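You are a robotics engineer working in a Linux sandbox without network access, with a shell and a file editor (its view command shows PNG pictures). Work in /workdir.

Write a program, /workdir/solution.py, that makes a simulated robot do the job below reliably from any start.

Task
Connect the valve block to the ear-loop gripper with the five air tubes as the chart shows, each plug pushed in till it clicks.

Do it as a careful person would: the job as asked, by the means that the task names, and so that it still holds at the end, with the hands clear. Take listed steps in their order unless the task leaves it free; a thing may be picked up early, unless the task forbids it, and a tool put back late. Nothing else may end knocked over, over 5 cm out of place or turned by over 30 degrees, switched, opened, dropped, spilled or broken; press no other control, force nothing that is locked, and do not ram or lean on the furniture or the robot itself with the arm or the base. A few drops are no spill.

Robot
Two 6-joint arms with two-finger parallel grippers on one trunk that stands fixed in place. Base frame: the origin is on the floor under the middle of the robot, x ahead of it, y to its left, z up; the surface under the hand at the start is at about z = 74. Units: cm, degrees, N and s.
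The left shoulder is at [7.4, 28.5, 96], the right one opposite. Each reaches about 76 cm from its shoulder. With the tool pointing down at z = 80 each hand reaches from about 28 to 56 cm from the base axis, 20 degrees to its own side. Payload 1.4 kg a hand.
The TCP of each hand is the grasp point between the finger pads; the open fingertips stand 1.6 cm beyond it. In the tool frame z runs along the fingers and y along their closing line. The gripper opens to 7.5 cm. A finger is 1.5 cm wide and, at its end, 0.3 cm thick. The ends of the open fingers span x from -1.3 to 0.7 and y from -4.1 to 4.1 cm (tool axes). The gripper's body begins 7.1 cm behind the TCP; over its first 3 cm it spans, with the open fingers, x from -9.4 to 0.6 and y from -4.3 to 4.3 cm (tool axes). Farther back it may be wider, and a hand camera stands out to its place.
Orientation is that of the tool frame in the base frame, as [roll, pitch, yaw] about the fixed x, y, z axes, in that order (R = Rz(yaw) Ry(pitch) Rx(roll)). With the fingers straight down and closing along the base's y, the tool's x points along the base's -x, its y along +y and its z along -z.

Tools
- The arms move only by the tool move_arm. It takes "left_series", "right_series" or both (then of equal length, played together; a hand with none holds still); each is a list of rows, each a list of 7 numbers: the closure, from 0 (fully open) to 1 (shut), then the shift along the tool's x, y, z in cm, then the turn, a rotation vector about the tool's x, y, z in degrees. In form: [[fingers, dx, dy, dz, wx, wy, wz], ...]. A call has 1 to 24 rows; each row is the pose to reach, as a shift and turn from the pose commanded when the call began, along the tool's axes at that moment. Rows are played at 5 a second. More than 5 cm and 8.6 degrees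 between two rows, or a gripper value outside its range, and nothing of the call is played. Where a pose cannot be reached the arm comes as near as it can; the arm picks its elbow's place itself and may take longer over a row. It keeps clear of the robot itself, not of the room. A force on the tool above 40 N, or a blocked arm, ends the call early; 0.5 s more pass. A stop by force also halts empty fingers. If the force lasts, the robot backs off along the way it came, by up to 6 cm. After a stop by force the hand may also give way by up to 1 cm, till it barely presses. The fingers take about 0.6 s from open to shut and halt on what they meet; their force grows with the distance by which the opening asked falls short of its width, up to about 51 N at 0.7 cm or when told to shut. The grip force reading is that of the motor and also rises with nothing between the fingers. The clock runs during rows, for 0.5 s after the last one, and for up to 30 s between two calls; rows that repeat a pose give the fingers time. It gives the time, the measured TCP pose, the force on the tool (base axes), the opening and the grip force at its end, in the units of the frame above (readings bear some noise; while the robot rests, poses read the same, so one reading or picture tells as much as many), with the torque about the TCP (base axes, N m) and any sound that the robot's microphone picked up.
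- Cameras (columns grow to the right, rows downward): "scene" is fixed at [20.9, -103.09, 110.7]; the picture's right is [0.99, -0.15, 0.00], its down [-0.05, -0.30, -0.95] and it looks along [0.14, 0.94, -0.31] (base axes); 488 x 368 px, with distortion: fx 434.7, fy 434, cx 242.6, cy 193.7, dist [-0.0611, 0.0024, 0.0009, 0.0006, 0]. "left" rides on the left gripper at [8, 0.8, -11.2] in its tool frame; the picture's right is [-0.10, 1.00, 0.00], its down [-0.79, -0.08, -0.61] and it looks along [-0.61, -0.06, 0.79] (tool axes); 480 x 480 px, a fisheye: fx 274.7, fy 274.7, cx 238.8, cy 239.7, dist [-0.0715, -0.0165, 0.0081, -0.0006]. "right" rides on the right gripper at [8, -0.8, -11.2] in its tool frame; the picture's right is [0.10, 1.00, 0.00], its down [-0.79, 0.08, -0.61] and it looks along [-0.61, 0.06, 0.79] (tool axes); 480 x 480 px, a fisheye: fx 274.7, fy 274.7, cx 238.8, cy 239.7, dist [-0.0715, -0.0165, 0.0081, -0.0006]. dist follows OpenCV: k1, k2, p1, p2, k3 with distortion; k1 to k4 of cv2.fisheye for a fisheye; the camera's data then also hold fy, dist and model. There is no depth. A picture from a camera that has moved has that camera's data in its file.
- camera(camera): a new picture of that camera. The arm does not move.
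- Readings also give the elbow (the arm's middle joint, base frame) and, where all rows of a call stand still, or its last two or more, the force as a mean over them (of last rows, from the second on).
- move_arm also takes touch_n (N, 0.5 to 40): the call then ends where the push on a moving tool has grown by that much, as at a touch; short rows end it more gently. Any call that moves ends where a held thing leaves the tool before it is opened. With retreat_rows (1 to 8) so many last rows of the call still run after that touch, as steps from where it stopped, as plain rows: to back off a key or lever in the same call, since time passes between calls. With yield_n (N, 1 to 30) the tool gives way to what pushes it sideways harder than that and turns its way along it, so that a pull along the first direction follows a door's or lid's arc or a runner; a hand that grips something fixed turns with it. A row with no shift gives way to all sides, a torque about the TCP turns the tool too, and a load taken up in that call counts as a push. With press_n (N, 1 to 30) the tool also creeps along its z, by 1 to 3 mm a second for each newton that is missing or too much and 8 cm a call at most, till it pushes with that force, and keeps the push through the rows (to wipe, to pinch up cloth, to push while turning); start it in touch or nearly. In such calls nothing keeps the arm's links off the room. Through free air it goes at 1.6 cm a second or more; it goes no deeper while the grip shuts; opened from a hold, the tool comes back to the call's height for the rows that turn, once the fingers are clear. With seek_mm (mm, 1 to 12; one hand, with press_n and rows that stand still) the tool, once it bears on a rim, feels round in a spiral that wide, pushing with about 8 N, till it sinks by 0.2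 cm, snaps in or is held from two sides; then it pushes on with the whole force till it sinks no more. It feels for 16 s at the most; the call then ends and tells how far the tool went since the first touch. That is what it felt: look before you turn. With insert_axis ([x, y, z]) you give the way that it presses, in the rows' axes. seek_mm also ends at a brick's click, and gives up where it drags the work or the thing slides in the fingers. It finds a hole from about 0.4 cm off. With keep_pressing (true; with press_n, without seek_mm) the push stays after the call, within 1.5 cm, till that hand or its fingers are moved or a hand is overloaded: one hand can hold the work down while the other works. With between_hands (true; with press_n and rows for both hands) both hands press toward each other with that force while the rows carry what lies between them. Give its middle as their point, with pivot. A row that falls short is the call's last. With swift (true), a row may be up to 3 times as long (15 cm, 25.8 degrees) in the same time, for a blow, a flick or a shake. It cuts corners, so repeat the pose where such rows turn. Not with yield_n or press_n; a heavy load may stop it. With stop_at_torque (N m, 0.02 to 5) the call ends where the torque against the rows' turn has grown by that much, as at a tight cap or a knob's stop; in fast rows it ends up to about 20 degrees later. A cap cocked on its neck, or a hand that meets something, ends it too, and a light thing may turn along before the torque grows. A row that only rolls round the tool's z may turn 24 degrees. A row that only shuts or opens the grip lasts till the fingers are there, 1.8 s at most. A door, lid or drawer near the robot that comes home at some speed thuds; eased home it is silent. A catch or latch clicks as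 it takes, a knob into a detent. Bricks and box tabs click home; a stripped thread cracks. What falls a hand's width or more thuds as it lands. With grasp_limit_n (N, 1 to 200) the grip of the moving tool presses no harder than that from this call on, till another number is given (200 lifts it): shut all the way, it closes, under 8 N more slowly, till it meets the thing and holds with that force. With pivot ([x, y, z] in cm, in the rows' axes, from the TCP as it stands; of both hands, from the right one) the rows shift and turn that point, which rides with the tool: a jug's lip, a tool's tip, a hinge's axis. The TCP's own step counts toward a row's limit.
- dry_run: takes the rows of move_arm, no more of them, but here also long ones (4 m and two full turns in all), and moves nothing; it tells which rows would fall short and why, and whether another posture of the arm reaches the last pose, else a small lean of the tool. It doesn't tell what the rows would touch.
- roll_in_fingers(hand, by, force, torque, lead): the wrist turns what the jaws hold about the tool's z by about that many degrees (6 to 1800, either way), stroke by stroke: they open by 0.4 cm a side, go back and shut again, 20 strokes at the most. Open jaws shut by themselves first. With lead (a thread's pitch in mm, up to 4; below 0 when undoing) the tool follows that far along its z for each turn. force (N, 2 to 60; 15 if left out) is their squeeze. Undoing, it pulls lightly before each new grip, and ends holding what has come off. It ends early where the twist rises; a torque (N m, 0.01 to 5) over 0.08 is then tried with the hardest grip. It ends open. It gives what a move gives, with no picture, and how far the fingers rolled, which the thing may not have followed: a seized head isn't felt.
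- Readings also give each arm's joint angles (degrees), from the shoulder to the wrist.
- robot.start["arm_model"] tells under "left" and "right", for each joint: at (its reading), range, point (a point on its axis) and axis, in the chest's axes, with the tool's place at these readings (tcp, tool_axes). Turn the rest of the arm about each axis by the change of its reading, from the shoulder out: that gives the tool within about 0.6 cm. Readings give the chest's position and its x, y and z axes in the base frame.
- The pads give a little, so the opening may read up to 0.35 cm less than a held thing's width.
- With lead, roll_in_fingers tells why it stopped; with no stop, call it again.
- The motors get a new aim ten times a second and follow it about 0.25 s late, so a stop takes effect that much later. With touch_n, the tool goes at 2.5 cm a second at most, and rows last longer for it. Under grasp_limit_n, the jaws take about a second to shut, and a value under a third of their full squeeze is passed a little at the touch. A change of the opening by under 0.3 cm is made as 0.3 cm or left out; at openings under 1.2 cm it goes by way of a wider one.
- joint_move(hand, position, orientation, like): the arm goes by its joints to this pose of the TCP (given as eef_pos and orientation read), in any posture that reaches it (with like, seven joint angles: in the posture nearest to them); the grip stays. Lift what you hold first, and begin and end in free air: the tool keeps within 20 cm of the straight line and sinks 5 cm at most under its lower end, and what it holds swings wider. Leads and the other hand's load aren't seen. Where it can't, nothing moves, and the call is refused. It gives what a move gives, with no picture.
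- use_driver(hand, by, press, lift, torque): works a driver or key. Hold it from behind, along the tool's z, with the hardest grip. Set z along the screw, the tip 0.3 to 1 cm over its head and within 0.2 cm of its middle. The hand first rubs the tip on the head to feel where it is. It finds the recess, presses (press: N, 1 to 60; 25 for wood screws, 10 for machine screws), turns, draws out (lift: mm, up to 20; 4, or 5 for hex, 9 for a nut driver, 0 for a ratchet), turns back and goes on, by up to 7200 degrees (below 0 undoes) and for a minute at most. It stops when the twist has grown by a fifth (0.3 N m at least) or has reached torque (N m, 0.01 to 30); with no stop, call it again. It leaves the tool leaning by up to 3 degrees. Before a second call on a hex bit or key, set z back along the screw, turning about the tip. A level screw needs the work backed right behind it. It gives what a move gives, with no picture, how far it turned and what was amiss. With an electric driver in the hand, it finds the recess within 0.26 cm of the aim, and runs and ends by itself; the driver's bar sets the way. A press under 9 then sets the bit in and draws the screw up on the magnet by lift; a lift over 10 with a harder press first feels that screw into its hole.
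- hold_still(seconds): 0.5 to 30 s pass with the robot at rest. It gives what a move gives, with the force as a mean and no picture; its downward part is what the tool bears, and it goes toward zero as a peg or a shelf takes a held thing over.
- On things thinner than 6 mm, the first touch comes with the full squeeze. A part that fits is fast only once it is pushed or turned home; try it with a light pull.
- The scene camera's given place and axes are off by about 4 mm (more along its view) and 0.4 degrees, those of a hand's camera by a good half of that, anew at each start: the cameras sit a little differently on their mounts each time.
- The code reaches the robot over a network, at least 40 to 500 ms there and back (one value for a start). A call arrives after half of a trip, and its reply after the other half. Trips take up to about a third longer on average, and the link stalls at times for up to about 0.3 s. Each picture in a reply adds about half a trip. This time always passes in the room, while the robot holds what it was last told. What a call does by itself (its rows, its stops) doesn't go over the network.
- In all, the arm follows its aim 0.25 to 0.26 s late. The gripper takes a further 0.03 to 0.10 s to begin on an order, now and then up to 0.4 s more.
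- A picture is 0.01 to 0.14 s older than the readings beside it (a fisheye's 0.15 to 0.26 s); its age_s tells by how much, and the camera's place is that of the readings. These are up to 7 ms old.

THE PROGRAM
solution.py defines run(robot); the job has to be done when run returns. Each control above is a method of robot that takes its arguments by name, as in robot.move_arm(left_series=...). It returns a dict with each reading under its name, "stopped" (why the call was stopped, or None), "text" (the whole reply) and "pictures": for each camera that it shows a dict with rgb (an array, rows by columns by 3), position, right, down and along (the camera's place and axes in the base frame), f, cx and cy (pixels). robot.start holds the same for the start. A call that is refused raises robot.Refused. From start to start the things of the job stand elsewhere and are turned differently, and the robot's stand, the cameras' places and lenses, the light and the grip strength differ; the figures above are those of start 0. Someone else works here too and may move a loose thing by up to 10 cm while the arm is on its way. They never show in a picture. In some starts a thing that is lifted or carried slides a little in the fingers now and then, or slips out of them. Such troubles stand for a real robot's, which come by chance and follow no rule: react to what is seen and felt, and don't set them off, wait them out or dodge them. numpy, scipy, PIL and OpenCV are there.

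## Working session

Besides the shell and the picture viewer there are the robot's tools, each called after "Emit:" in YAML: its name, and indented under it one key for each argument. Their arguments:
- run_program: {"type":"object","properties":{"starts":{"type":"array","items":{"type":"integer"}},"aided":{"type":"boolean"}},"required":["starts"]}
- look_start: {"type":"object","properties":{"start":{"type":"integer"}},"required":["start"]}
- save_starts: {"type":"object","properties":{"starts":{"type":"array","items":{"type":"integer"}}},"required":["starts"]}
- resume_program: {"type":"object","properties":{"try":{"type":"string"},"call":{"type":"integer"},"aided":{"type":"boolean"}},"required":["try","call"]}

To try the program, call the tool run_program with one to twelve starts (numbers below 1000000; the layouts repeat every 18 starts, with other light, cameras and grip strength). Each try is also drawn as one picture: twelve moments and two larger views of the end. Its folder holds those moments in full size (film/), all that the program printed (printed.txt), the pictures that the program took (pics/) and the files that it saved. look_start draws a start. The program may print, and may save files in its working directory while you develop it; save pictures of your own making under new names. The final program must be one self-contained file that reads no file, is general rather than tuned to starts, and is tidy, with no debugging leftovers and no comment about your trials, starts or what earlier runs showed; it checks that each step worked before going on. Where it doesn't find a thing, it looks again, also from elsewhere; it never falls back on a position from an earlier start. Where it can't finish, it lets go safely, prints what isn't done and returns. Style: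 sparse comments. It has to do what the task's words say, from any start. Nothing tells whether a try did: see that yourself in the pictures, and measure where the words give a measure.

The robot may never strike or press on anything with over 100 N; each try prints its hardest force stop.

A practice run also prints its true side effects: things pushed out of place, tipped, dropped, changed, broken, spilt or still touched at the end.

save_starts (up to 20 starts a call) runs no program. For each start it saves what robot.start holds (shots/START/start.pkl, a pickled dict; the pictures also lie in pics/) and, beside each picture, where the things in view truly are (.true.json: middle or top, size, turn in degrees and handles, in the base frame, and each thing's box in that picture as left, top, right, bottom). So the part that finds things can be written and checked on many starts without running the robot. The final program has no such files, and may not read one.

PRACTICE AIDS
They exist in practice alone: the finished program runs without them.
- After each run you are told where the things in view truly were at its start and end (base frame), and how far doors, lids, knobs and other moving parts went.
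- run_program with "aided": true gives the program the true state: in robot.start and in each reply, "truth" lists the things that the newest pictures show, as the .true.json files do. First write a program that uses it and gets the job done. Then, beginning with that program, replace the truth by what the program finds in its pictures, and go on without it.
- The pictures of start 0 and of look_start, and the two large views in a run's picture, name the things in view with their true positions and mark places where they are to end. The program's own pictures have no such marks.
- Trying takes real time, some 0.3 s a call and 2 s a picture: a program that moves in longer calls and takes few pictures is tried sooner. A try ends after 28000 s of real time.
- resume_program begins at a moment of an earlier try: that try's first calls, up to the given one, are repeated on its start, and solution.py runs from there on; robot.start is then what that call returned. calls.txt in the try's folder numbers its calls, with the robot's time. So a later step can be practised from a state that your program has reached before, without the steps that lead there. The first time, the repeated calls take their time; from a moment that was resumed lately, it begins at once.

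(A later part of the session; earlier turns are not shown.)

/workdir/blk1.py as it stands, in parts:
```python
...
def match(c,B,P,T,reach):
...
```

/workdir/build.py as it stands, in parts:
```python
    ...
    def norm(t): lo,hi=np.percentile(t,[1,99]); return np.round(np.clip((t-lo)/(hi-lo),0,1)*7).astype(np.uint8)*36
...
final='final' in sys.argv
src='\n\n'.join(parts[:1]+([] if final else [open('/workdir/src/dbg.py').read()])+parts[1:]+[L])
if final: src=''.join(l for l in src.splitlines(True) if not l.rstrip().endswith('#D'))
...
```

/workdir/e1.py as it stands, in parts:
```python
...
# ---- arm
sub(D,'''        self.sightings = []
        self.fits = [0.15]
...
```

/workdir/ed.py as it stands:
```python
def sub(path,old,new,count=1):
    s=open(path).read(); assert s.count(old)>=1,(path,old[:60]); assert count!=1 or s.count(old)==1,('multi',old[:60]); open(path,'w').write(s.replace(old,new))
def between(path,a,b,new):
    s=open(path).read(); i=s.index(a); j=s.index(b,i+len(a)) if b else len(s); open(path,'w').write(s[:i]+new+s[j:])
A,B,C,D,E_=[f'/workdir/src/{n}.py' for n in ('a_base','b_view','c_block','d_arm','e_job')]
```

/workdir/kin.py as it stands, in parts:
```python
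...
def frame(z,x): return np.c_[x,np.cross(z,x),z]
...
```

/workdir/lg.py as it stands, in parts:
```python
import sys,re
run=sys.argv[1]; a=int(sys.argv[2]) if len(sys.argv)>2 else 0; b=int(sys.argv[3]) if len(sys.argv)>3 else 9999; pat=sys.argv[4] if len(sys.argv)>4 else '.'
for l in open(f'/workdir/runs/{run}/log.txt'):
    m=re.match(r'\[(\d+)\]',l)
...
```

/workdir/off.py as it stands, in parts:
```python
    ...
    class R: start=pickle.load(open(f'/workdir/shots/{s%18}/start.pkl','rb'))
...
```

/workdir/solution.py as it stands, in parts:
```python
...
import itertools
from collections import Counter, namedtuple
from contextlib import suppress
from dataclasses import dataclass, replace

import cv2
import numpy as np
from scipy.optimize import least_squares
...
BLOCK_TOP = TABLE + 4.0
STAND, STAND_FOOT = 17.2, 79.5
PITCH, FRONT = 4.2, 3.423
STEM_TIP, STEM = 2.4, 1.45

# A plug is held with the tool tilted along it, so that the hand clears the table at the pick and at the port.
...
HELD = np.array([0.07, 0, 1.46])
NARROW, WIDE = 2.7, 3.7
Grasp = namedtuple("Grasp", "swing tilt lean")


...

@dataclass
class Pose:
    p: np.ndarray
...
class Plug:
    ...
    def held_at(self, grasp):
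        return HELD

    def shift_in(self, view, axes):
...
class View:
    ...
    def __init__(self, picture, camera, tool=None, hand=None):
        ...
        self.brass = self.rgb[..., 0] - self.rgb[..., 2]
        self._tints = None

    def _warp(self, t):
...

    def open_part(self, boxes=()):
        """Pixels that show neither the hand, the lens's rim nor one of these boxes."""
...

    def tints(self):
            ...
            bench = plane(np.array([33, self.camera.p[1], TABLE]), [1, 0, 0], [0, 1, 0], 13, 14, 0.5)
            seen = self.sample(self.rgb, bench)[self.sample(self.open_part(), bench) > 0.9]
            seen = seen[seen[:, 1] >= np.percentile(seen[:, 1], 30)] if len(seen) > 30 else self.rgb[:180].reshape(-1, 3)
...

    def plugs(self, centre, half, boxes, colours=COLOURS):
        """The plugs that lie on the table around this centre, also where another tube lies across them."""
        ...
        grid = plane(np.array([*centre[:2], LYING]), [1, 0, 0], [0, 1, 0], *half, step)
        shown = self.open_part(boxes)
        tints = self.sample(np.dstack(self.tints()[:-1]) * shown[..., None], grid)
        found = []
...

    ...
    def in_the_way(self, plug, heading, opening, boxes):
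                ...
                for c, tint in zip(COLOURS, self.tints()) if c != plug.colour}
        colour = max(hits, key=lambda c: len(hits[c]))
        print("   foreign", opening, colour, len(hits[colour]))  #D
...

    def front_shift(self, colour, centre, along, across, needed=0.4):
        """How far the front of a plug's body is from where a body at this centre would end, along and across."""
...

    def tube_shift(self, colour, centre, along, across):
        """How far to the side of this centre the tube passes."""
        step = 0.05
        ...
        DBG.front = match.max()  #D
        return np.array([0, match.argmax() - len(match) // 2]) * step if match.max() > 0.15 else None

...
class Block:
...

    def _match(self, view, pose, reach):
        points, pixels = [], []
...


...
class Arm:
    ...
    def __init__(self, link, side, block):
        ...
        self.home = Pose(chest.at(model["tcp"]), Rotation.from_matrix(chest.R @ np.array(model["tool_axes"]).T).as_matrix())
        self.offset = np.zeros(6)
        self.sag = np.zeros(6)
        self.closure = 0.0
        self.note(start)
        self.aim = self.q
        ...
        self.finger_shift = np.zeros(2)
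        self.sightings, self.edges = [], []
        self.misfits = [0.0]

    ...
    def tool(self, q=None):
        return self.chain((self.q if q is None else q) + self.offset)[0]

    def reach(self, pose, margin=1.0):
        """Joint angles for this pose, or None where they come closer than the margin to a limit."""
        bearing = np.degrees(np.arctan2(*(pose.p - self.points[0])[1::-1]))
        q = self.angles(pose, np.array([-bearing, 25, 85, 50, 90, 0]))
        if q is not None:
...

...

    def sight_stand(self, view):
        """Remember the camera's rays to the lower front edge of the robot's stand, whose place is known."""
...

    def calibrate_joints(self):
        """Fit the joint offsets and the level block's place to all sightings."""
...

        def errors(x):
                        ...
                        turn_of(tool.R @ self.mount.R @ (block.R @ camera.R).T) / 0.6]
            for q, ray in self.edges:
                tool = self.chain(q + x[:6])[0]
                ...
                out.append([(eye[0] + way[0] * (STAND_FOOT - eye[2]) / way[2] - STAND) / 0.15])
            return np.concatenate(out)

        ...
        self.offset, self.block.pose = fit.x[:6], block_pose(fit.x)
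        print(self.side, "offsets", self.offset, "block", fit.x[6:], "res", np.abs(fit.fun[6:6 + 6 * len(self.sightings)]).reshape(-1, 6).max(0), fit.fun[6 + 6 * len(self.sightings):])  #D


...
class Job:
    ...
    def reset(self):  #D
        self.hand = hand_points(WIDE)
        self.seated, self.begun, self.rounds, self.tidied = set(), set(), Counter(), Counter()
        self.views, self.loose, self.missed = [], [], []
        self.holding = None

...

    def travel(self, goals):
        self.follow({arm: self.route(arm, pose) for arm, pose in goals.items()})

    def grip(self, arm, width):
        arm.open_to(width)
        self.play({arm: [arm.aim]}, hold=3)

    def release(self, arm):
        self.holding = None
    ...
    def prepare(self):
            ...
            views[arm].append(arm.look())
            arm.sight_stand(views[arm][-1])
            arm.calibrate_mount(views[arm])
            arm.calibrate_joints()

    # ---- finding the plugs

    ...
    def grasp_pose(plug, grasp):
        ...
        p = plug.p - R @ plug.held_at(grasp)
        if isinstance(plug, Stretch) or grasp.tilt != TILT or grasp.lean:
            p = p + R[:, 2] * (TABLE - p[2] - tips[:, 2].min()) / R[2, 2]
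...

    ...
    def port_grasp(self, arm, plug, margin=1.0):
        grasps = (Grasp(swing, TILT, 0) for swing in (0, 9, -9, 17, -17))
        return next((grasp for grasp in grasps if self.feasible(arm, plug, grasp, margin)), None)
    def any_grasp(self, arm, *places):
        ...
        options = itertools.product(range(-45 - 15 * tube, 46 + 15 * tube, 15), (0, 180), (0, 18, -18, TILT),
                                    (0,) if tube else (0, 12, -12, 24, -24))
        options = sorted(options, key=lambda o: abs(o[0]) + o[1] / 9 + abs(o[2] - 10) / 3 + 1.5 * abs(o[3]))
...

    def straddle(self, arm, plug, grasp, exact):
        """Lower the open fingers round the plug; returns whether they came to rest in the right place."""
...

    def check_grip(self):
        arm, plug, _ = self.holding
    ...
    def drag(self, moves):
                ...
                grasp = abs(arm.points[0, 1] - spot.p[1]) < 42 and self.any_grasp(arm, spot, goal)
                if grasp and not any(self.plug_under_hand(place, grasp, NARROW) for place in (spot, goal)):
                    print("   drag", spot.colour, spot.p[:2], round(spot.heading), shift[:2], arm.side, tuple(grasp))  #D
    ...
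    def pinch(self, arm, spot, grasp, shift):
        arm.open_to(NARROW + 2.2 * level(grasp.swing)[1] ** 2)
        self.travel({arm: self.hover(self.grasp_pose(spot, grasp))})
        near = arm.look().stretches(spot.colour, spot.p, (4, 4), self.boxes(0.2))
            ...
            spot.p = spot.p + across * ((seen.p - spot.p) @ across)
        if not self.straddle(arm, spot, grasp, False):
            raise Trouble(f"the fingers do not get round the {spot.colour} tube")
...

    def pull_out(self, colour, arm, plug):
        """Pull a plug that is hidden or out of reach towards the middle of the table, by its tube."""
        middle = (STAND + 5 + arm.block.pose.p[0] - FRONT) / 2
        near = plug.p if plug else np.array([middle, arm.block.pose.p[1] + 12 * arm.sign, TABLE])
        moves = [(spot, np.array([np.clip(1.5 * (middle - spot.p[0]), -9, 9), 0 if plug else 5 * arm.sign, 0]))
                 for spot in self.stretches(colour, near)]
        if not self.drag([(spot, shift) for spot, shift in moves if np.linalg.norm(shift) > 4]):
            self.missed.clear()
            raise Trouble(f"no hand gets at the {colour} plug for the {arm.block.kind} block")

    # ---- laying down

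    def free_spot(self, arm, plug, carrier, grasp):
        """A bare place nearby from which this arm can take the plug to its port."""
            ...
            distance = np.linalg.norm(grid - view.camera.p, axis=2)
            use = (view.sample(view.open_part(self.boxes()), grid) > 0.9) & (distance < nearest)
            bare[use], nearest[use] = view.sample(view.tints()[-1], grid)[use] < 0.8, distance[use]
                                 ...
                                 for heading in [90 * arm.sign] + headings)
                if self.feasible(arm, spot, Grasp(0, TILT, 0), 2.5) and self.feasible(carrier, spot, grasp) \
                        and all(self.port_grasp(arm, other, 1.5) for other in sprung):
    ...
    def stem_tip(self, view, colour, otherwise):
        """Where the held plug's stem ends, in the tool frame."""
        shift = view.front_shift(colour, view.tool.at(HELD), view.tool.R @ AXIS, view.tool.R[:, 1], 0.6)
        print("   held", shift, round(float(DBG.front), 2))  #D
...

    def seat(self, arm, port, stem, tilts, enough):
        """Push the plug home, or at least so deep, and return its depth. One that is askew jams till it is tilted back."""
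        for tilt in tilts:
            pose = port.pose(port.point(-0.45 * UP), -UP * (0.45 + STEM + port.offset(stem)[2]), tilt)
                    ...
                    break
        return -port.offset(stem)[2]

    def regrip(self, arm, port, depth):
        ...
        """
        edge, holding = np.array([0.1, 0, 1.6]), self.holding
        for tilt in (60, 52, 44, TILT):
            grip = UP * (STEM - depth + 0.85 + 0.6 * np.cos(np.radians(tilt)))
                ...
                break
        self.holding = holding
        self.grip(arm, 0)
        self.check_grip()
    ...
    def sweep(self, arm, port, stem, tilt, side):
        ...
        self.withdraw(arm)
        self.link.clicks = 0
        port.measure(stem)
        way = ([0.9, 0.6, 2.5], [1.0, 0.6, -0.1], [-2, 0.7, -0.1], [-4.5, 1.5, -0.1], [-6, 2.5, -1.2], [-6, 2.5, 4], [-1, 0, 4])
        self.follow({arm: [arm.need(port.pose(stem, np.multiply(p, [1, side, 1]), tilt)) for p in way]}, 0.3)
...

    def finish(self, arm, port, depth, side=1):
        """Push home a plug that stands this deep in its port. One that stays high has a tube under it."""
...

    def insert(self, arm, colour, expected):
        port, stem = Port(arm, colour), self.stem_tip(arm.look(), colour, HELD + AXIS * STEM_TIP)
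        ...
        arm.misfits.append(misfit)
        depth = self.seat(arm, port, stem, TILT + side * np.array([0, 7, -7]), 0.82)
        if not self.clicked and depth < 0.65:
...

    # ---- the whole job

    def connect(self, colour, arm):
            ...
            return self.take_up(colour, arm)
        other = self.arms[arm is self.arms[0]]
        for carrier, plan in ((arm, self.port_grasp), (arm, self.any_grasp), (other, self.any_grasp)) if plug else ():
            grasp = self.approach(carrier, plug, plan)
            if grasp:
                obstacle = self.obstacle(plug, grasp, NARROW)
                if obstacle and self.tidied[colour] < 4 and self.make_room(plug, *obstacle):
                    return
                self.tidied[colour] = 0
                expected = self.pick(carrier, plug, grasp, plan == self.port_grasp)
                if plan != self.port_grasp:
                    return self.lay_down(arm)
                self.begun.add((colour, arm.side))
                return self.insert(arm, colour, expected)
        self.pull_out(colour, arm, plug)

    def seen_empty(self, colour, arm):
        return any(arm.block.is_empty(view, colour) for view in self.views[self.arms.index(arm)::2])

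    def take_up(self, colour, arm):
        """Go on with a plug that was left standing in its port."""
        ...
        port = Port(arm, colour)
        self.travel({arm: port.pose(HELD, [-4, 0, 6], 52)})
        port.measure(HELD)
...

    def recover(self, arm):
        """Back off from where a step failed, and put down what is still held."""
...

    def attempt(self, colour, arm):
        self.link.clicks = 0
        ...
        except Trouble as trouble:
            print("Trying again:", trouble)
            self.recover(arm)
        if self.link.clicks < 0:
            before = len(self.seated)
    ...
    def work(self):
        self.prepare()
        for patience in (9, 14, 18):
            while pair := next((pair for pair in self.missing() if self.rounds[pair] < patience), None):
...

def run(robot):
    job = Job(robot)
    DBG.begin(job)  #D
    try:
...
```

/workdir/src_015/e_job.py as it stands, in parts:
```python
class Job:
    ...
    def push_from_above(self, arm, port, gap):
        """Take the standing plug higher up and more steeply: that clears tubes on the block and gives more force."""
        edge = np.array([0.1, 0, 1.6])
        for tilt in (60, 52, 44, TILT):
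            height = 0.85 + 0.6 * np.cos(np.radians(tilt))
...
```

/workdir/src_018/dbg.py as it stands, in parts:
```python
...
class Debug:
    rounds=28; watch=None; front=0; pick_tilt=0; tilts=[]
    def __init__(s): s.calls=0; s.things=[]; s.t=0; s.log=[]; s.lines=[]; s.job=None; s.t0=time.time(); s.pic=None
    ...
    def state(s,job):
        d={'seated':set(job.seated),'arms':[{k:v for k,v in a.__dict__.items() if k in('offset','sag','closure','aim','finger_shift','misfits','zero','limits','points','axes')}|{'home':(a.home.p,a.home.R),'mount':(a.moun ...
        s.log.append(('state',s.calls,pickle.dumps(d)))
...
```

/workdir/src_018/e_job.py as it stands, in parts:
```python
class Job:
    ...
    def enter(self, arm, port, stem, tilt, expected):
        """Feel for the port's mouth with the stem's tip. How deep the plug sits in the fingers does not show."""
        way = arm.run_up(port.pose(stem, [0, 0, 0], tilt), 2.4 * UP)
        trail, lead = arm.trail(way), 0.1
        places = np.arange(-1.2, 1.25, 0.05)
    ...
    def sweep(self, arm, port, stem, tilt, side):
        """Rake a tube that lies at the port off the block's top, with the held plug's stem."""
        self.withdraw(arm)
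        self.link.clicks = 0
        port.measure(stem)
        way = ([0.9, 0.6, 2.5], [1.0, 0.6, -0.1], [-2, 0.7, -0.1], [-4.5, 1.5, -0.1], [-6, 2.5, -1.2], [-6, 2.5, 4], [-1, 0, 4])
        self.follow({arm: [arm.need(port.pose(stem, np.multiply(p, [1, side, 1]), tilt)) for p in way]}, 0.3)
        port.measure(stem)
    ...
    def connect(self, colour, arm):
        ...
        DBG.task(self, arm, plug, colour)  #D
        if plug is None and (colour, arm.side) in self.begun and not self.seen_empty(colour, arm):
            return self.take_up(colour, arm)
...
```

```bash
cd /workdir && cat > e19.py <<'EOF'
from ed import *
# ---- base
sub(A,"from collections import Counter, namedtuple\n","from collections import Counter\n")
sub(A,"from dataclasses import dataclass, replace\n","from dataclasses import dataclass, replace\nfrom functools import cached_property\nfrom typing import NamedTuple\n")
sub(A,"STAND, STAND_FOOT = 17.2, 79.5\n","# The robot's stand overhangs the table: its lower front edge, and how far ahead the hands keep.\nSTAND_EDGE, STAND_FOOT, STAND = 16.4, 79.5, 17.2\n")
sub(A,"STEM_TIP, STEM = 2.4, 1.45\n","STEM_TIP, STEM, BODY, PLAY = 2.4, 1.45, 2.06, 0.15\n")
sub(A,'Grasp = namedtuple("Grasp", "swing tilt lean")\n','')
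sub(A,'''@dataclass
class Plug:''','''class Grasp(NamedTuple):
    """The tool's turn away from a plug's heading, and how it is tilted and leaned."""

    swing: float = 0
    tilt: float = TILT
    lean: float = 0

    @property
    def suits_port(self):
        return abs(self.swing) < 20 and self.tilt == TILT and not self.lean

    @property
    def opening(self):
        return NARROW + 2.2 * level(self.swing)[1] ** 2


@dataclass
class Plug:''')
sub(A,"        return HELD\n","        return HELD if grasp.suits_port else HELD - [0.2 + grasp.tilt / 100, 0, 0]\n")
# ---- view
sub(B,"        self._tints = None\n","")
between(B,"    def open_part(self, boxes=()):","    def plugs(self",'''    @cached_property
    def open_part(self):
        """Pixels that show neither the hand nor the lens's rim."""
        mask = np.zeros(self.grey.shape, np.uint8)
        cv2.circle(mask, tuple(int(v) for v in self.c), 268, 1, -1)
        for outline in self.hand:
            cv2.fillPoly(mask, [np.round(outline).astype(np.int32)], 0)
        return np.float32(mask)

    @cached_property
    def past_stand(self):
        """Pixels that look down past the robot's stand."""
        rays, eye = self.rays(np.indices(self.grey.shape[::-1]).T), self.camera.p
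        return (rays[..., 2] < 0) & (rays[..., 0] * (eye[2] - STAND_FOOT) > rays[..., 2] * (eye[0] - STAND))

    def table_part(self, boxes):
        """Pixels that show the table, and none of these boxes."""
        mask = self.open_part * self.past_stand
        for pose, low, high in boxes:
            ys = np.linspace(low[1], high[1], 7)
            for y0, y1 in zip(ys, ys[1:]):
                corners = pose.at(box_points([low[0], y0, low[2]], [high[0], y1, high[2]]))
                if self.camera.local(corners)[:, 2].min() > 0:
                    cv2.fillConvexPoly(mask, cv2.convexHull(np.round(self.project(corners)).astype(np.int32)), 0)
        return mask

    @cached_property
    def tints(self):
        """How much of each tube colour every pixel has, and last how far it is from the bare table."""
        bench = plane(np.array([33, self.camera.p[1], TABLE]), [1, 0, 0], [0, 1, 0], 13, 14, 0.5)
        seen = self.sample(self.rgb, bench)[self.sample(self.open_part, bench) > 0.9]
        seen = seen[seen[:, 1] >= np.percentile(seen[:, 1], 30)] if len(seen) > 30 else self.rgb[:180].reshape(-1, 3)
        n = self.rgb / np.median(seen, 0)
        light = n.mean(2)
        chroma = (n + 0.02) / (3 * light + 0.06)[..., None] - 1 / 3
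        size = np.linalg.norm(CHROMA, axis=1)
        along = chroma @ (CHROMA / size[:, None]).T
        pure = along > 0.9 * np.linalg.norm(chroma, axis=2, keepdims=True)
        tints = np.clip(along / size * 1.25, 0, 1) * pure * (along == along.max(2, keepdims=True))
        tints *= np.clip(n.max(2, keepdims=True) / 0.1 - 1, 0, 1)
        shade = cv2.medianBlur(np.uint8(np.clip(light * 160, 110, 255)), 61) / 160
        black = np.clip((0.75 - light / shade) / 0.35, 0, 1) * np.clip(2 - 4 * tints.max(2), 0, 1)
        odd = np.clip(np.abs(n / shade[..., None] - 1).max(2) * 4, 0, 1)
        return [np.float32(m) for m in (*tints.transpose(2, 0, 1), black, odd)]

''')
for P in (B,D,E_):
    s=open(P).read().replace(".tints()",".tints").replace("open_part(boxes)","table_part(boxes)").replace("open_part(self.boxes())","table_part(self.boxes())").replace("open_part()","open_part"); open(P,'w').write(s)
between(B,"        zone = (self.sample(self.table_part","        colour = max(hits",'''        shown, beside = self.sample(self.table_part(boxes), grid) > 0.9, (t > 1.0) | ((s > 1.2) & (t > 0.7))
        hits = {c: grid[shown & (beside & (tint > 0.9) if c == "black" else tint > 0.6)]
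                for c, tint in zip(COLOURS, (self.sample(tint, grid) for tint in self.tints)) if c != plug.colour}
''')
sub(B,"def front_shift(self, colour, centre, along, across, needed=0.4):","def front_shift(self, colour, centre, along, across, needed=0.4, leeway=0.9):")
sub(B,"""        tint = self.sample(self.tints[COLOURS.index(colour)], plane(centre + along, along, across, 2.0, 1.9, step))
""","""        grid = plane(centre + along, along, across, 2.0, 1.0 + leeway, step)
        tint = self.sample(self.tints[COLOURS.index(colour)], grid)
""")
sub(B,'''"""How far to the side of this centre the tube passes."""''','''"""How far to the side of this centre the tube passes; nothing where the fingers hide it."""''')
sub(B,"* step if match.max() > 0.15 else None","* step * (match.max() > 0.15)")
# ---- block
sub(C,"    def _match(self, view, pose, reach):",'''    def rise(self, view, pose, colour):
        """How far the plug in this port stands above its seat, by the edge between its body and its bright nut."""
        port, step = pose.at(self.port_of(colour)), 0.04
        towards = unit((view.camera.p - port) * [1, 1, 0])
        grid = plane(port + 0.7 * towards + UP * (BODY + 0.5), UP, np.cross(UP, towards), 0.9, 0.36, step)
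        white = np.median(view.sample(view.rgb.min(2), grid), 1)
        edge = np.convolve(white, np.repeat([1, -1], 5), "valid").argmax() + 4
        return grid[edge:edge + 2, 0, 2].mean() - port[2] - BODY

    def _match(self, view, pose, reach):''')
# ---- arm
sub(D,"        self.offset = np.zeros(6)\n        self.sag = np.zeros(6)\n        self.closure = 0.0\n","        self.offset, self.shift = np.zeros(6), np.zeros(3)\n        self.sag = np.zeros(6)\n        self.closure = 0.0\n        self.touch = -0.5\n")
sub(D,"self.sightings, self.edges = [], []","self.sightings = []")
sub(D,"+ self.offset)[0]\n\n    def reach","+ self.offset)[0].moved(self.shift)\n\n    def reach")
sub(D,"q = self.angles(pose, np.array([-bearing","q = self.angles(pose.moved(-self.shift), np.array([-bearing")
between(D,"    def sight_stand(self, view):","    def calibrate_joints","")
between(D,"            for q, ray in self.edges:","            return np.concatenate(out)","")
sub(D,", fit.fun[6 + 6 * len(self.sightings):])  #D\n",''')  #D

    def calibrate_place(self, view):
        """The block does not tell how far ahead the hand truly is; the edge of the robot's stand does."""
        edges = []
        for y in np.clip(view.camera.p[1], -28, 28) + np.array([-7, 7]):
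            grid = plane(np.array([STAND_EDGE, y, STAND_FOOT]), [1, 0, 0], [0, 1, 0], 4, 2, 0.05)
            grey = np.median(view.sample(view.grey, grid), 1)
            k = np.convolve(grey, np.repeat([1, -1], 12), "valid").argmax() + 12
            if view.sample(view.open_part, grid)[k - 12].all() and grey[k + 6] > 1.6 * grey[k - 7]:
                edges.append(grid[k, 0, 0])
        print(self.side, "edges", edges)  #D
        if edges:
            self.shift = np.array([np.clip(STAND_EDGE - np.mean(edges), -2.5, 2.5), 0, 0])
            self.block.pose = self.block.pose.moved(self.shift)
''')
# ---- job
sub(E_,"        self.seated, self.begun, self.rounds, self.tidied = set(), set(), Counter(), Counter()\n","        self.seated, self.begun = set(), set()\n        self.rounds, self.tidied, self.failures = Counter(), Counter(), Counter()\n")
sub(E_,'''    def travel(self, goals):
''','''    def travel(self, goals):
        """Take the hands to these poses. A hand that has none gets out of the way first."""
        for idle in (arm for arm in self.arms if arm not in goals):
            places = [p for arm, pose in goals.items() for p in (pose.p, arm.tool().p)]
            rest = self.perch(idle, outwards=12 * any(abs(p[1] - self.perch(idle).p[1]) < 22 for p in places))
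            if np.linalg.norm(idle.tool().p - rest.p) > 3:
                self.follow({idle: self.route(idle, rest)})
''')
sub(E_,'''            arm.sight_stand(views[arm][-1])
            arm.calibrate_mount(views[arm])
            arm.calibrate_joints()
''','''            arm.calibrate_mount(views[arm])
            arm.calibrate_joints()
            arm.calibrate_place(arm.look())
''')
sub(E_,"if isinstance(plug, Stretch) or grasp.tilt != TILT or grasp.lean:","if isinstance(plug, Stretch) or not grasp.suits_port:")
sub(E_,"grasps = (Grasp(swing, TILT, 0) for swing","grasps = (Grasp(swing) for swing")
sub(E_,"(0,) if tube else (0, 12, -12, 24, -24))","(0,) if tube else (0, 12, -12))")
between(E_,"    def straddle(self, arm, plug, grasp, exact):","    def check_grip",'''    def straddle(self, arm, plug, grasp):
        """Lower the open fingers round the plug till they touch the table.

        Returns how far the hand stays above its aim, or None where it does not come to rest in the right place.
        """
        exact = grasp.suits_port and not isinstance(plug, Stretch)
        back = UP if exact else -self.grasp_pose(plug, grasp).R[:, 2]
        way = arm.run_up(self.grasp_pose(plug, grasp), 2.4 * back)
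        trail, height, lead, touched = arm.trail(way), 1.5, 0, False
        axes = turn(UP * (plug.heading + 180 * round(grasp.swing / 180))).T[:2]
        for _ in range(7):
            pose = self.grasp_pose(plug, grasp).moved(height * back + lead * axes[0])
            try:
                self.play({arm: arm.glide(pose, way, trail)}, 0.7)
            except Stop:
                height, touched = height + 0.3, True
                continue
            shift = plug.shift_in(arm.look(), axes)
            if shift is None:
                return None
            plug.p = plug.p + shift @ axes
            error = self.grasp_pose(plug, grasp).p - arm.tool().p
            along, across = axes @ error
            gap = arm.tool().p[2] - pose.p[2]
            print("   glide", round(height, 2), shift, round(float(DBG.front), 2), "err", axes @ error, "gap", gap.round(2), DBG.truth(plug.colour, plug.p))  #D
            if height > 1:
                trail = arm.aim - arm.q
                if np.linalg.norm(error + height * back) < 1.2:
                    height = arm.touch
            elif gap < 0.09 and height > -1.3 and not touched:
                height -= 0.25
            elif (-0.25 < along < 0.4 if exact else abs(along) < 0.7) and abs(across) < 0.5 and gap < 1:
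                arm.touch = min(height + 0.15 * (gap > 0.3), -0.3)
                return gap
            else:
                # The hand may press down on the tube and so drive the plug ahead of it.
                lead = shift[0] if 0.4 < shift[0] < 1.2 else 0
        return None

    def pick(self, arm, plug, grasp):
        """Returns how far the plug's axis is likely to lie short of its usual depth in the fingers."""
        wide = grasp.opening + WIDE - NARROW
        arm.open_to(grasp.opening if grasp.lean or self.obstacle(plug, grasp, wide) else wide)
        gap = self.straddle(arm, plug, grasp)
        pose = self.grasp_pose(plug, grasp)
        if gap is not None:
            self.holding = arm, plug, grasp
            self.grip(arm, 0)
            print("   width", arm.width, arm.tool().p - pose.p, tuple(grasp))  #D
        self.go(arm, pose.moved(1.5 * UP), self.hover(pose))
        if gap is None:
            raise Trouble(f"the fingers do not get round the {plug.colour} plug")
        self.check_grip()
        return 0.32 - 0.65 * gap - 0.6 * (arm.width - 1.46)

''')
sub(E_,"        arm.open_to(NARROW + 2.2 * level(grasp.swing)[1] ** 2)\n","        arm.open_to(grasp.opening)\n")
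sub(E_,"if not self.straddle(arm, spot, grasp, False):","if self.straddle(arm, spot, grasp) is None:")
sub(E_,"self.plug_under_hand(place, grasp, NARROW) for place","self.plug_under_hand(place, grasp, grasp.opening) for place")
between(E_,"    def pull_out(self, colour, arm, plug):","    # ---- laying down",'''    def pull_out(self, colour, arm, plug):
        """Pull a plug that is hidden or hard to get at towards the middle of the table, by its tube."""
        middle = (STAND + 5 + arm.block.pose.p[0] - FRONT) / 2
        near = plug.p if plug else np.array([middle, arm.block.pose.p[1] + 12 * arm.sign, TABLE])
        moves = []
        for spot in self.stretches(colour, near):
            ahead = np.copysign(np.clip(1.5 * abs(middle - spot.p[0]), 5, 9), middle - (plug or spot).p[0])
            moves.append((spot, np.array([ahead, 0 if plug else 5 * arm.sign, 0])))
        if not self.drag(moves):
            self.missed.clear()
            raise Trouble(f"no hand gets at the {colour} plug for the {arm.block.kind} block")

''')
sub(E_,"self.feasible(arm, spot, Grasp(0, TILT, 0), 2.5)","self.feasible(arm, spot, Grasp(), 2.5)")
sub(E_,"view.tool.R[:, 1], 0.6)","view.tool.R[:, 1], 0.72, 0.3)")
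sub(E_,"        edge, holding = np.array([0.1, 0, 1.6]), self.holding\n","        edge = np.array([0.1, 0, 1.6])\n")
sub(E_,"        self.holding = holding\n","""        in_front = port.frame.at(port.place + [-12, 0, LYING - BLOCK_TOP])
        self.holding = arm, Plug(port.colour, in_front, 90 * arm.sign, 1, None), Grasp()
""")
sub(E_,"""        self.link.clicks = 0
        port.measure(stem)
        way =""","""        if port.measure(stem)[2] < 0:
            raise Trouble(f"the {port.colour} plug does not come out again")
        self.link.clicks = 0
        way =""")
between(E_,"    def finish(self, arm, port, depth, side=1):","    def insert(self",'''    def rises(self, arm, colours):
        """How far these plugs stand above their seats. A tube in the line of sight reads too high, so look again."""
        here, rises = arm.tool(), dict.fromkeys(colours, np.nan)
        for aside in (0, 4, -4):
            if aside and arm.reach(here.moved([0, aside, 1])) is not None:
                self.go(arm, here.moved([0, aside, 1]))
            view = arm.look()
            pose = arm.block.locate(view, arm.block.pose)
            if pose:
                rises = {colour: np.fmin(rise, arm.block.rise(view, pose, colour)) for colour, rise in rises.items()}
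                print("   rises", {c: round(float(r), 2) for c, r in rises.items()}, [DBG.truth(c, view.tool.p)[5:] for c in rises])  #D
                if all(rise < PLAY for rise in rises.values()):
                    break
        return rises

    def let_go(self, arm, port):
        self.release(arm)
        self.go(arm, *(arm.tool().moved(port.frame.R @ way) for way in ([-2.5, 0, 1], [-6, 0, 8])))

    def settle(self, arm, port):
        """See whether the plug in this port is home. One that stays high has a tube under it, which is raked away."""
        for side in (1, -1, 0):
            rise = np.nan_to_num(self.rises(arm, [port.colour])[port.colour], nan=0 if self.clicked else 0.4)
            if rise < PLAY or (self.clicked and not side):
                self.seated.add((port.colour, arm.side))
                self.link.clicks = 0
                return
            port.measure(HELD)
            tilt, stem = self.regrip(arm, port, STEM - rise)
            if side:
                self.sweep(arm, port, stem, tilt, side * arm.sign)
                self.enter(arm, port, stem, tilt, 0)
                self.seat(arm, port, stem, tilt + SWAYS, STEM + 1, 0.9)
                self.let_go(arm, port)
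        raise Trouble(f"the {port.colour} plug does not go home")

''')
sub(E_,'''    def seat(self, arm, port, stem, tilts, enough):
        """Push the plug home, or at least so deep, and return its depth. One that is askew jams till it is tilted back."""
''','''    def seat(self, arm, port, stem, tilts, enough, needed):
        """Push the plug home, or deep enough, and return its depth. One that is askew jams till it is tilted back."""
''')
sub(E_,"        return -port.offset(stem)[2]\n",'''        if port.offset(stem)[2] > -needed and not self.clicked:
            raise Trouble(f"the {port.colour} plug jams in its port")
        return -port.offset(stem)[2]
''')
between(E_,"        depth = self.seat(arm, port, stem, TILT + side","    # ---- the whole job",'''        depth = self.seat(arm, port, stem, TILT + side * np.array([0, 7, -7]), 0.82, 0.65)
        if not self.clicked:
            tilt, stem = self.regrip(arm, port, depth)
            self.seat(arm, port, stem, tilt + side * SWAYS, 1.12, 0.9)
        self.let_go(arm, port)
        self.settle(arm, port)

''')
sub(A,"NARROW, WIDE = 2.7, 3.7\n","NARROW, WIDE = 2.7, 3.7\nSWAYS = np.array([0, 5, -5, 10, -10])\n")
between(E_,"        other = self.arms[arm is self.arms[0]]","    def seen_empty",'''        other = self.arms[arm is self.arms[0]]
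        plans = ((arm, self.port_grasp), (arm, self.any_grasp), (other, self.any_grasp))
        for carrier, plan in plans if plug and self.failures[colour] < 2 else ():
            grasp = self.approach(carrier, plug, plan)
            if grasp:
                obstacle = self.obstacle(plug, grasp, grasp.opening)
                if obstacle and self.tidied[colour] < 4 and self.make_room(plug, *obstacle):
                    return
                self.tidied[colour] = 0
                expected = self.pick(carrier, plug, grasp)
                self.failures[colour] = 0
                if carrier is other or not grasp.suits_port:
                    return self.lay_down(arm)
                self.begun.add((colour, arm.side))
                return self.insert(arm, colour, expected)
        self.failures[colour] = 0
        self.pull_out(colour, arm, plug)

''')
between(E_,"        self.travel({arm: port.pose(HELD, [-4, 0, 6], 52)})","    def recover",'''        self.travel({arm: port.pose(HELD, [-6, 0, 9])})
        self.settle(arm, port)

''')
sub(E_,"    def attempt(self, colour, arm):",'''    def inspect(self, arm):
        """Look along the block for plugs that have crept up since they were pushed in."""
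        self.travel({arm: Port(arm, arm.block.order()[2]).pose(HELD, [-6, 0, 10])})
        rises = self.rises(arm, [colour for colour, side in self.seated if side == arm.side])
        self.seated -= {(colour, arm.side) for colour, rise in rises.items() if rise > PLAY}

    def attempt(self, colour, arm):''')
sub(E_,'''            print("Trying again:", trouble)
''','''            print("Trying again:", trouble)
            self.failures[colour] += 1
''')
between(E_,"        for patience in (9, 14, 18):","\n\ndef run(robot)",'''        for patience in (10, 16, 22):
            while pair := next((pair for pair in self.missing() if self.rounds[pair] < patience), None):
                self.rounds[pair] += 1
                if sum(self.rounds.values()) > DBG.rounds: return  #D
                self.attempt(*pair)
            for arm in self.arms if patience == 10 else ():
                with suppress(Trouble):
                    self.inspect(arm)
            self.check()
            if not self.missing():
                break
''')
sub('/workdir/src/dbg.py',"rounds=28","rounds=40")
sub('/workdir/src/dbg.py',"('offset','sag',","('offset','shift','touch','sag',")
EOF
python3 e19.py && python3 build.py && python3 -m pyflakes solution.py 2>/dev/null | head; python3 - <<'EOF'
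from off import *
J,arm,v,T=get('018_start11',204)
m=v.table_part(J.boxes(0.2)); a=np.uint8(v.rgb[...,::-1]*(0.35+0.65*m[...,None]))
J,arm,v,T=get('018_start9',14)
m=v.table_part(J.boxes(0.2)); b=np.uint8(v.rgb[...,::-1]*(0.35+0.65*m[...,None]))
cv2.imwrite('v/a.png',np.hstack([a,b])[:400])
for arm in J.arms: print([arm.reach(J.perch(arm,outwards=o)) is not None for o in (0,12)], arm.reach(Port(arm,'red').pose(HELD,[-6,0,9])))
J,arm,v,T=get('018_start9',574); J,arm,v,T=get('018_start9',578); p=arm.block.locate(v,arm.block.pose); print({c:round(arm.block.rise(v,p,c),2) for c in COLOURS})
EOF
```

```text
80783 6434
[True, True] [ 53.5   11.09 128.18  -2.45 132.08  36.92]
[True, True] [ 29.36  -6.2  150.76 -14.28 113.06  16.4 ]
{'blue': np.float64(0.24), 'red': np.float64(0.0), 'yellow': np.float64(0.24), 'green': np.float64(0.28), 'black': np.float64(1.04)}
```

View /workdir/v/a.png

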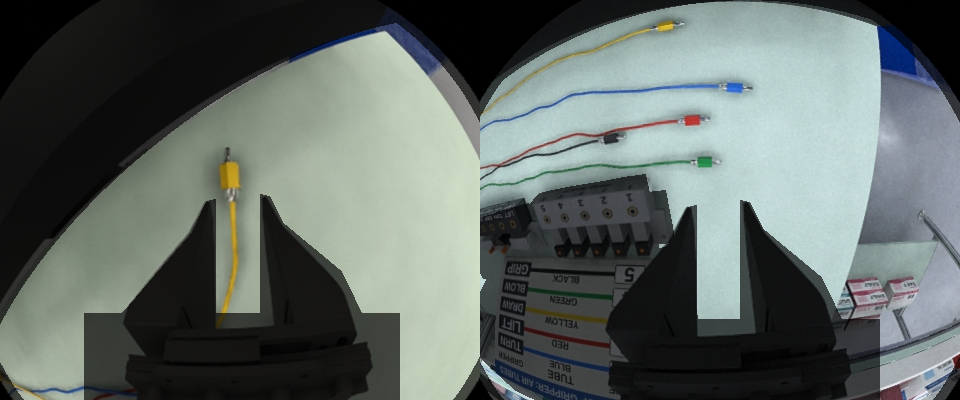

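```bash
cd /workdir && cat > e20.py <<'EOF'
from ed import *
sub(E_,"""        self.withdraw(arm)
        if port.measure(stem)[2] < 0:
            raise Trouble(f"the {port.colour} plug does not come out again")
        self.link.clicks = 0
        way =""","""        way =""")
between(E_,"    def settle(self, arm, port):","    def insert(self",'''    def settle(self, arm, port):
        """See whether the plug in this port is home. One that stays high has a tube under it, which is raked away."""
        for side in (1, -1, 0):
            rise = np.nan_to_num(self.rises(arm, [port.colour])[port.colour], nan=0 if self.clicked else 0.4)
            if self.clicked and (rise < PLAY or not side):
                break
            port.measure(HELD)
            tilt, stem = self.regrip(arm, port, STEM - rise)
            if not side:
                raise Trouble(f"the {port.colour} plug does not go home")
            self.withdraw(arm)
            self.link.clicks = int(port.measure(stem)[2] < 0)
            if not self.clicked:
                self.sweep(arm, port, stem, tilt, side * arm.sign)
                self.enter(arm, port, stem, tilt, 0)
            self.seat(arm, port, stem, tilt + SWAYS, STEM + 1, 0.9)
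            self.let_go(arm, port)
        self.seated.add((port.colour, arm.side))
        self.link.clicks = 0

''')
sub(E_,"                self.begun.add((colour, arm.side))\n","")
sub(E_,"        way = arm.run_up(port.pose(stem, [0, 0, 0], tilt), 2.4 * UP)\n","        self.begun.add((port.colour, arm.side))\n        way = arm.run_up(port.pose(stem, [0, 0, 0], tilt), 2.4 * UP)\n")
sub(E_,"if plug is None and (colour, arm.side) in self.begun and not","if (plug is None or plug.score < 0.6) and (colour, arm.side) in self.begun and not")
EOF
python3 e20.py && python3 build.py && python3 -c "import solution"
```

```text
80744 6434
```

Emit:
run_program:
  starts: [9,11,12,16]
  aided: true

```text
start 9: the program ran to its end; ended at 548 s after 371 calls; force stops 0; side effects: none; picture: runs/019_start9/film.png
truly, at the start (base frame, cm): blue air tube middle [25.6, -4.1, 74.3]; blue plug middle [28.5, 24.6, 74.7], turned -6.0 degrees; blue plug middle [22.7, -32.7, 74.7], turned -6.0 degrees; red air tube middle [32.4, -10.0, 74.3]; red plug middle [32.8, 18.8, 74.7], turned -1.0 degrees; red plug middle [32.1, -38.7, 74.7], turned -1.0 degrees; yellow air tube middle [19.3, -12.5, 74.3]; yellow plug middle [18.1, 16.3, 74.7], turned 2.0 degrees; yellow plug middle [20.4, -41.3, 74.7], turned 2.0 degrees; green air tube middle [37.6, -8.7, 74.3]; green plug middle [39.1, 20.0, 74.7], turned -3.0 degrees; green plug middle [36.1, -37.5, 74.7], turned -3.0 degrees; black air tube middle [33.6, -22.0, 74.3]; black plug middle [33.9, 6.8, 74.7], turned 0.0 degrees; black plug middle [33.4, -50.8, 74.7], turned 0.0 degrees; tube chart middle [65.5, -11.6, 87.3], turned -92.0 degrees
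truly, at the end (base frame, cm): blue air tube middle [39.7, -5.8, 80.8]; blue plug middle [44.5, 8.9, 78.7], turned 16.0 degrees; blue plug middle [44.5, -22.3, 78.7], turned 162.0 degrees; red air tube middle [40.6, -9.7, 79.5]; red plug middle [44.5, 4.7, 78.7], turned 31.0 degrees; red plug middle [44.5, -18.1, 78.7], turned 162.0 degrees; yellow air tube middle [43.5, -16.6, 82.4]; yellow plug middle [44.5, 0.5, 78.7], turned 30.0 degrees; yellow plug middle [44.5, -30.7, 78.7], turned 179.0 degrees; green air tube middle [41.2, -18.5, 81.2]; green plug middle [44.5, -3.7, 78.7], turned 31.0 degrees; green plug middle [44.5, -34.9, 78.7], turned -152.0 degrees; black air tube middle [53.1, -21.0, 84.9]; black plug middle [44.5, -7.9, 78.7], turned 34.0 degrees; black plug middle [44.5, -26.5, 78.7], turned 155.0 degrees; tube chart middle [65.5, -11.6, 87.3], turned -92.0 degrees
[93] Trying again: the fingers missed the yellow tube
[150] Trying again: the red plug sits badly in the fingers
[371] SUM seated 10 t=546.9 real=1044

start 11: the program ran to its end; ended at 550 s after 382 calls; force stops 0; side effects: none; picture: runs/019_start11/film.png
truly, at the start (base frame, cm): blue air tube middle [24.2, -6.8, 74.3]; blue plug middle [24.3, 22.0, 74.7], turned 0.0 degrees; blue plug middle [24.0, -35.6, 74.7], turned 0.0 degrees; red air tube middle [36.1, -17.7, 74.4]; red plug middle [33.8, 9.2, 74.7], turned -25.0 degrees; red plug middle [41.2, -45.2, 74.7], turned 4.0 degrees; yellow air tube middle [18.7, -0.6, 74.3]; yellow plug middle [17.8, 28.2, 74.7], turned 2.0 degrees; yellow plug middle [19.5, -29.4, 74.7], turned 2.0 degrees; green air tube middle [36.6, -1.3, 74.3]; green plug middle [36.6, 27.3, 74.7], turned -2.0 degrees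; green plug middle [35.8, -29.4, 74.7], turned 12.0 degrees; black air tube middle [30.6, -13.7, 74.3]; black plug middle [28.4, 15.0, 74.7], turned 4.0 degrees; black plug middle [32.7, -42.4, 74.7], turned 4.0 degrees; tube chart middle [66.1, 0.1, 87.3], turned -84.0 degrees
truly, at the end (base frame, cm): blue air tube middle [41.3, -3.2, 80.0]; blue plug middle [44.5, 13.9, 78.7], turned -82.0 degrees; blue plug middle [44.5, -17.3, 78.7], turned -50.0 degrees; red air tube middle [43.1, -2.9, 80.5]; red plug middle [44.5, 9.7, 78.7], turned 33.0 degrees; red plug middle [44.5, -13.1, 78.7], turned 149.0 degrees; yellow air tube middle [41.1, -8.7, 80.8]; yellow plug middle [44.5, 5.5, 78.7], turned 38.0 degrees; yellow plug middle [44.5, -25.7, 78.7], turned 0.0 degrees; green air tube middle [43.9, -13.2, 80.4]; green plug middle [44.5, 1.3, 78.7], turned 32.0 degrees; green plug middle [44.5, -29.9, 78.7], turned -132.0 degrees; black air tube middle [49.1, -15.9, 82.6]; black plug middle [44.5, -2.9, 78.7], turned 29.0 degrees; black plug middle [44.5, -21.5, 78.7], turned 167.0 degrees; tube chart middle [66.1, 0.1, 87.3], turned -84.0 degrees
[382] SUM seated 10 t=549.0 real=1097

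start 12: the program ran to its end; ended at 901 s after 800 calls; force stops 0; side effects: air black tube is still touched; picture: runs/019_start12/film.png
truly, at the start (base frame, cm): blue air tube middle [23.3, -4.8, 74.3]; blue plug middle [23.7, 24.0, 74.7], turned -1.0 degrees; blue plug middle [23.0, -33.5, 74.7], turned -1.0 degrees; red air tube middle [28.9, 5.4, 74.3]; red plug middle [27.5, 34.1, 74.7], turned 3.0 degrees; red plug middle [30.6, -23.4, 74.7], turned 3.0 degrees; yellow air tube middle [18.1, 1.9, 74.3]; yellow plug middle [19.5, 30.7, 74.7], turned -3.0 degrees; yellow plug middle [16.8, -26.8, 74.7], turned -3.0 degrees; green air tube middle [34.1, 1.5, 74.3]; green plug middle [31.7, 30.2, 74.7], turned 5.0 degrees; green plug middle [36.5, -27.2, 74.7], turned 5.0 degrees; black air tube middle [31.5, -12.2, 74.4]; black plug middle [22.5, 14.7, 74.7], turned 26.0 degrees; black plug middle [36.4, -40.5, 74.7], turned 9.0 degrees; tube chart middle [68.2, 0.1, 87.3], turned -100.0 degrees
truly, at the end (base frame, cm): blue air tube middle [40.1, 3.0, 79.9]; blue plug middle [44.5, 18.9, 78.7], turned -151.0 degrees; blue plug middle [44.5, -12.3, 78.7], turned -44.0 degrees; red air tube middle [38.4, 3.9, 79.7]; red plug middle [44.5, 14.7, 78.7], turned 30.0 degrees; red plug middle [44.5, -8.1, 78.7], turned 33.0 degrees; yellow air tube middle [24.0, 3.6, 74.0]; yellow plug middle [44.5, 10.5, 78.7], turned 29.0 degrees; green air tube middle [38.9, -5.2, 78.1]; green plug middle [44.5, 6.3, 78.7], turned 29.0 degrees; green plug middle [40.0, -30.4, 74.8], turned -4.0 degrees; black air tube middle [42.9, -6.5, 83.8]; black plug middle [44.5, 2.1, 78.7], turned 29.0 degrees; black plug middle [44.5, -16.5, 78.7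], turned 59.0 degrees; tube chart middle [68.2, 0.1, 87.3], turned -100.0 degrees
[744] Trying again: no hand gets at the green plug for the gripper block
[746] Trying again: no hand gets at the green plug for the gripper block
[748] Trying again: no hand gets at the green plug for the gripper block
[750] Trying again: no hand gets at the green plug for the gripper block
[752] Trying again: no hand gets at the green plug for the gripper block
[754] Trying again: no hand gets at the green plug for the gripper block
[756] Trying again: no hand gets at the green plug for the gripper block
[758] Trying again: no hand gets at the green plug for the gripper block
[760] Trying again: no hand gets at the green plug for the gripper block
[762] Trying again: no hand gets at the green plug for the gripper block
[800] SUM seated 8 t=901.4 real=2256

start 16: the program ran to its end; ended at 617 s after 467 calls; force stops 0; side effects: none; picture: runs/019_start16/film.png
truly, at the start (base frame, cm): blue air tube middle [23.6, -10.5, 74.4]; blue plug middle [24.4, 17.9, 74.7], turned 4.0 degrees; blue plug middle [20.7, -38.5, 74.7], turned 9.0 degrees; red air tube middle [31.5, -20.0, 74.3]; red plug middle [31.5, 8.9, 74.7], turned 0.0 degrees; red plug middle [31.5, -48.7, 74.7], turned 0.0 degrees; yellow air tube middle [24.2, -28.1, 74.3]; yellow plug middle [19.3, 0.1, 74.7], turned 5.0 degrees; yellow plug middle [29.3, -56.2, 74.7], turned 2.0 degrees; green air tube middle [38.2, -12.2, 74.3]; green plug middle [38.3, 16.6, 74.7], turned 0.0 degrees; green plug middle [38.2, -41.0, 74.7], turned 0.0 degrees; black air tube middle [26.4, -21.4, 74.4]; black plug middle [26.9, 7.3, 74.7], turned -1.0 degrees; black plug middle [25.3, -49.9, 74.7],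 turned 7.0 degrees; tube chart middle [65.6, -16.3, 87.3], turned -88.0 degrees
truly, at the end (base frame, cm): blue air tube middle [40.4, -11.3, 80.3]; blue plug middle [44.5, 3.9, 78.8], turned 39.0 degrees; blue plug middle [44.5, -27.3, 78.7], turned 151.0 degrees; red air tube middle [41.2, -13.6, 78.3]; red plug middle [44.5, -0.3, 78.7], turned 29.0 degrees; red plug middle [44.5, -23.1, 78.7], turned 170.0 degrees; yellow air tube middle [44.8, -16.7, 82.3]; yellow plug middle [44.5, -4.5, 78.7], turned 30.0 degrees; yellow plug middle [44.5, -35.7, 78.7], turned 79.0 degrees; green air tube middle [42.0, -23.8, 81.4]; green plug middle [44.5, -8.7, 78.7], turned 29.0 degrees; green plug middle [44.5, -39.9, 78.7], turned -149.0 degrees; black air tube middle [48.4, -18.3, 81.5]; black plug middle [44.5, -12.9, 78.7], turned 26.0 degrees; black plug middle [44.5, -31.5, 78.7], turned -57.0 degrees; tube chart middle [65.6, -16.3, 87.3], turned -88.0 degrees
[467] SUM seated 10 t=616.7 real=1197
```

```bash
cd /workdir && python3 t20.py 019 | cut -c1-120 | sed 's/_start/s/' | awk '{print $1,$2,$3,$4,$(NF>0?NF:1)" "$0}' | cut -d' ' -f6- | grep -v "aims 1 | s35 \*snap $"; python3 t20.py 019 | grep -c "aims 1 | s35 \*snap $"; python3 lg.py 019_start12 0 750 "==|Trying|drag|lay|pop" | cut -c1-110
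```

```text
019s11 264 blu r gap [] rise -0.01 w 1.4 sw 0 exp 0.19 hole 0.4 aims 1 | s35 RG s60 *snap 
019s12 204 yel l gap [] rise -0.37 w 1.46 sw 0 exp 0.19 hole 0.19 aims 2 | s35 *snap 
019s12 335 red r gap [] rise -0.2 w 1.46 sw 0 exp 0.24 hole 0.29 aims 1 | s35 RG s60 *snap RG *pop' s60 *snap 
019s16 383 yel r gap [] rise -0.16 w 1.44 sw 9 exp 0.24 hole 0.06 aims 1 | s35 s42 RG s60 *snap 
34
[17] == black left at [22.73 14.63] 118.0 t=10.1 real=17
[19] drag blue [23.61 8.41] 83 [5.09 -0.65] left (0, 0, 0)
[34] == black left at [27.77 15.54] 84.0 t=30.7 real=53
[36] drag black [28.78 1.11] 95 [6.77 0.54] left (0, 0, 0)
[52] == black left at [27.7 13.89] 122.0 t=52.8 real=89
[54] drag blue [27.02 8.34] 88 [-5.06 0.17] left (15, 18, 0)
[69] == black left at [27.88 13.86] 120.0 t=72.5 real=115
[71] drag black [31.08 9.] 132 [-3.79 -3.46] left (0, 18, 0)
[88] == black left at [24.33 11.15] 120.0 t=94.3 real=151
[98] lay [25.5 17.46 75.83] True
[105] == black left at [25.17 18.38] 92.0 t=115.5 real=189
[129] == green left at [32.04 29.77] 92.0 t=147.4 real=258
[155] == yellow left at [19.82 30.46] 86.0 t=181.9 real=337
[157] drag blue [23.39 18.42] 97 [5.05 0.65] left (0, 18, 0)
[172] == yellow left at [19.87 30.47] 86.0 t=201.9 real=362
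[174] drag blue [28.06 20.39] 94 [4.79 0.32] left (0, 18, 0)
[189] == yellow left at [19.76 30.46] 86.0 t=222.0 real=388
[197] lay [24.31 29.04 76.17] True
[204] == yellow left at [24.34 30.09] 96.0 t=242.3 real=418
[233] == red left at [28.04 34.05] 100.0 t=281.5 real=518
[235] drag blue [31.85 16.24] 87 [5.71 -0.32] left (-15, 35.0, 0)
[250] == red left at [28.13 33.82] 106.0 t=302.4 real=561
[276] == blue left at [39.18 24.03] 76.0 t=336.0 real=632
[286] lay [34.5 28.04 75.83] True
[293] == blue left at [34.66 28.57] 94.0 t=358.0 real=666
[317] == red right at [27.89 -22.13] 262.0 t=390.2 real=769
[319] drag blue [30.54 -4.11] 78 [-7.37 1.5] right (180, 18, 0)
[335] == red right at [28.29 -21.96] 268.0 t=411.7 real=836
[386] !! None ['heard: pop']
[403] == blue right at [25.27 -23.53] 278.0 t=494.4 real=1167
[427] == black right at [34.68 -42.54] 252.0 t=526.5 real=1263
[463] == yellow right at None None t=566.6 real=1348
[463] drag yellow [20.45 -4.84] -153 [9. -5.] right (0, 18, 0)
[493] == yellow right at None None t=595.7 real=1435
[493] drag yellow [23.77 -0.72] -165 [9. -5.] right (30, 18, 0)
[523] == yellow right at None None t=626.1 real=1528
[523] drag yellow [23.67 0.17] -165 [9. -5.] left (15, 18, 0)
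[553] == yellow right at None None t=659.3 real=1655
[553] drag yellow [28.61 1.99] -175 [5. -5.] left (-30, 0, 0)
[582] == yellow right at None None t=687.9 real=1748
[582] drag yellow [29.03 2.15] -180 [5. -5.] left (0, 0, 0)
[611] == yellow right at None None t=716.5 real=1825
[611] drag yellow [29.41 2.05] -180 [5. -5.] left (0, 0, 0)
[640] == yellow right at None None t=744.7 real=1911
[640] drag yellow [30.58 -1.58] -179 [5. -5.] right (-45, -18, 0)
[669] == yellow right at None None t=773.2 real=1985
[669] drag yellow [30.68 -3.49] 173 [5. -5.] right (-45, -18, 0)
[698] == yellow right at None None t=801.8 real=2052
[698] drag yellow [29.51 -0.35] -169 [5. -5.] right (-15, 0, 0)
[727] == yellow right at None None t=830.4 real=2113
[727] drag yellow [28.18 0.6] -179 [5.45 -5.] left (195, 0, 0)
[744] == green right at [39.84 -25.78] 264.0 t=855.0 real=2154
[744] Trying again: no hand gets at the green plug for the gripper block
[746] == green right at [39.84 -25.78] 264.0 t=855.0 real=2157
[746] Trying again: no hand gets at the green plug for the gripper block
[748] == green right at [39.84 -25.79] 264.0 t=855.0 real=2159
[748] Trying again: no hand gets at the green plug for the gripper block
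[750] == green right at [39.84 -25.77] 264.0 t=855.0 real=2161
[750] Trying again: no hand gets at the green plug for the gripper block
```

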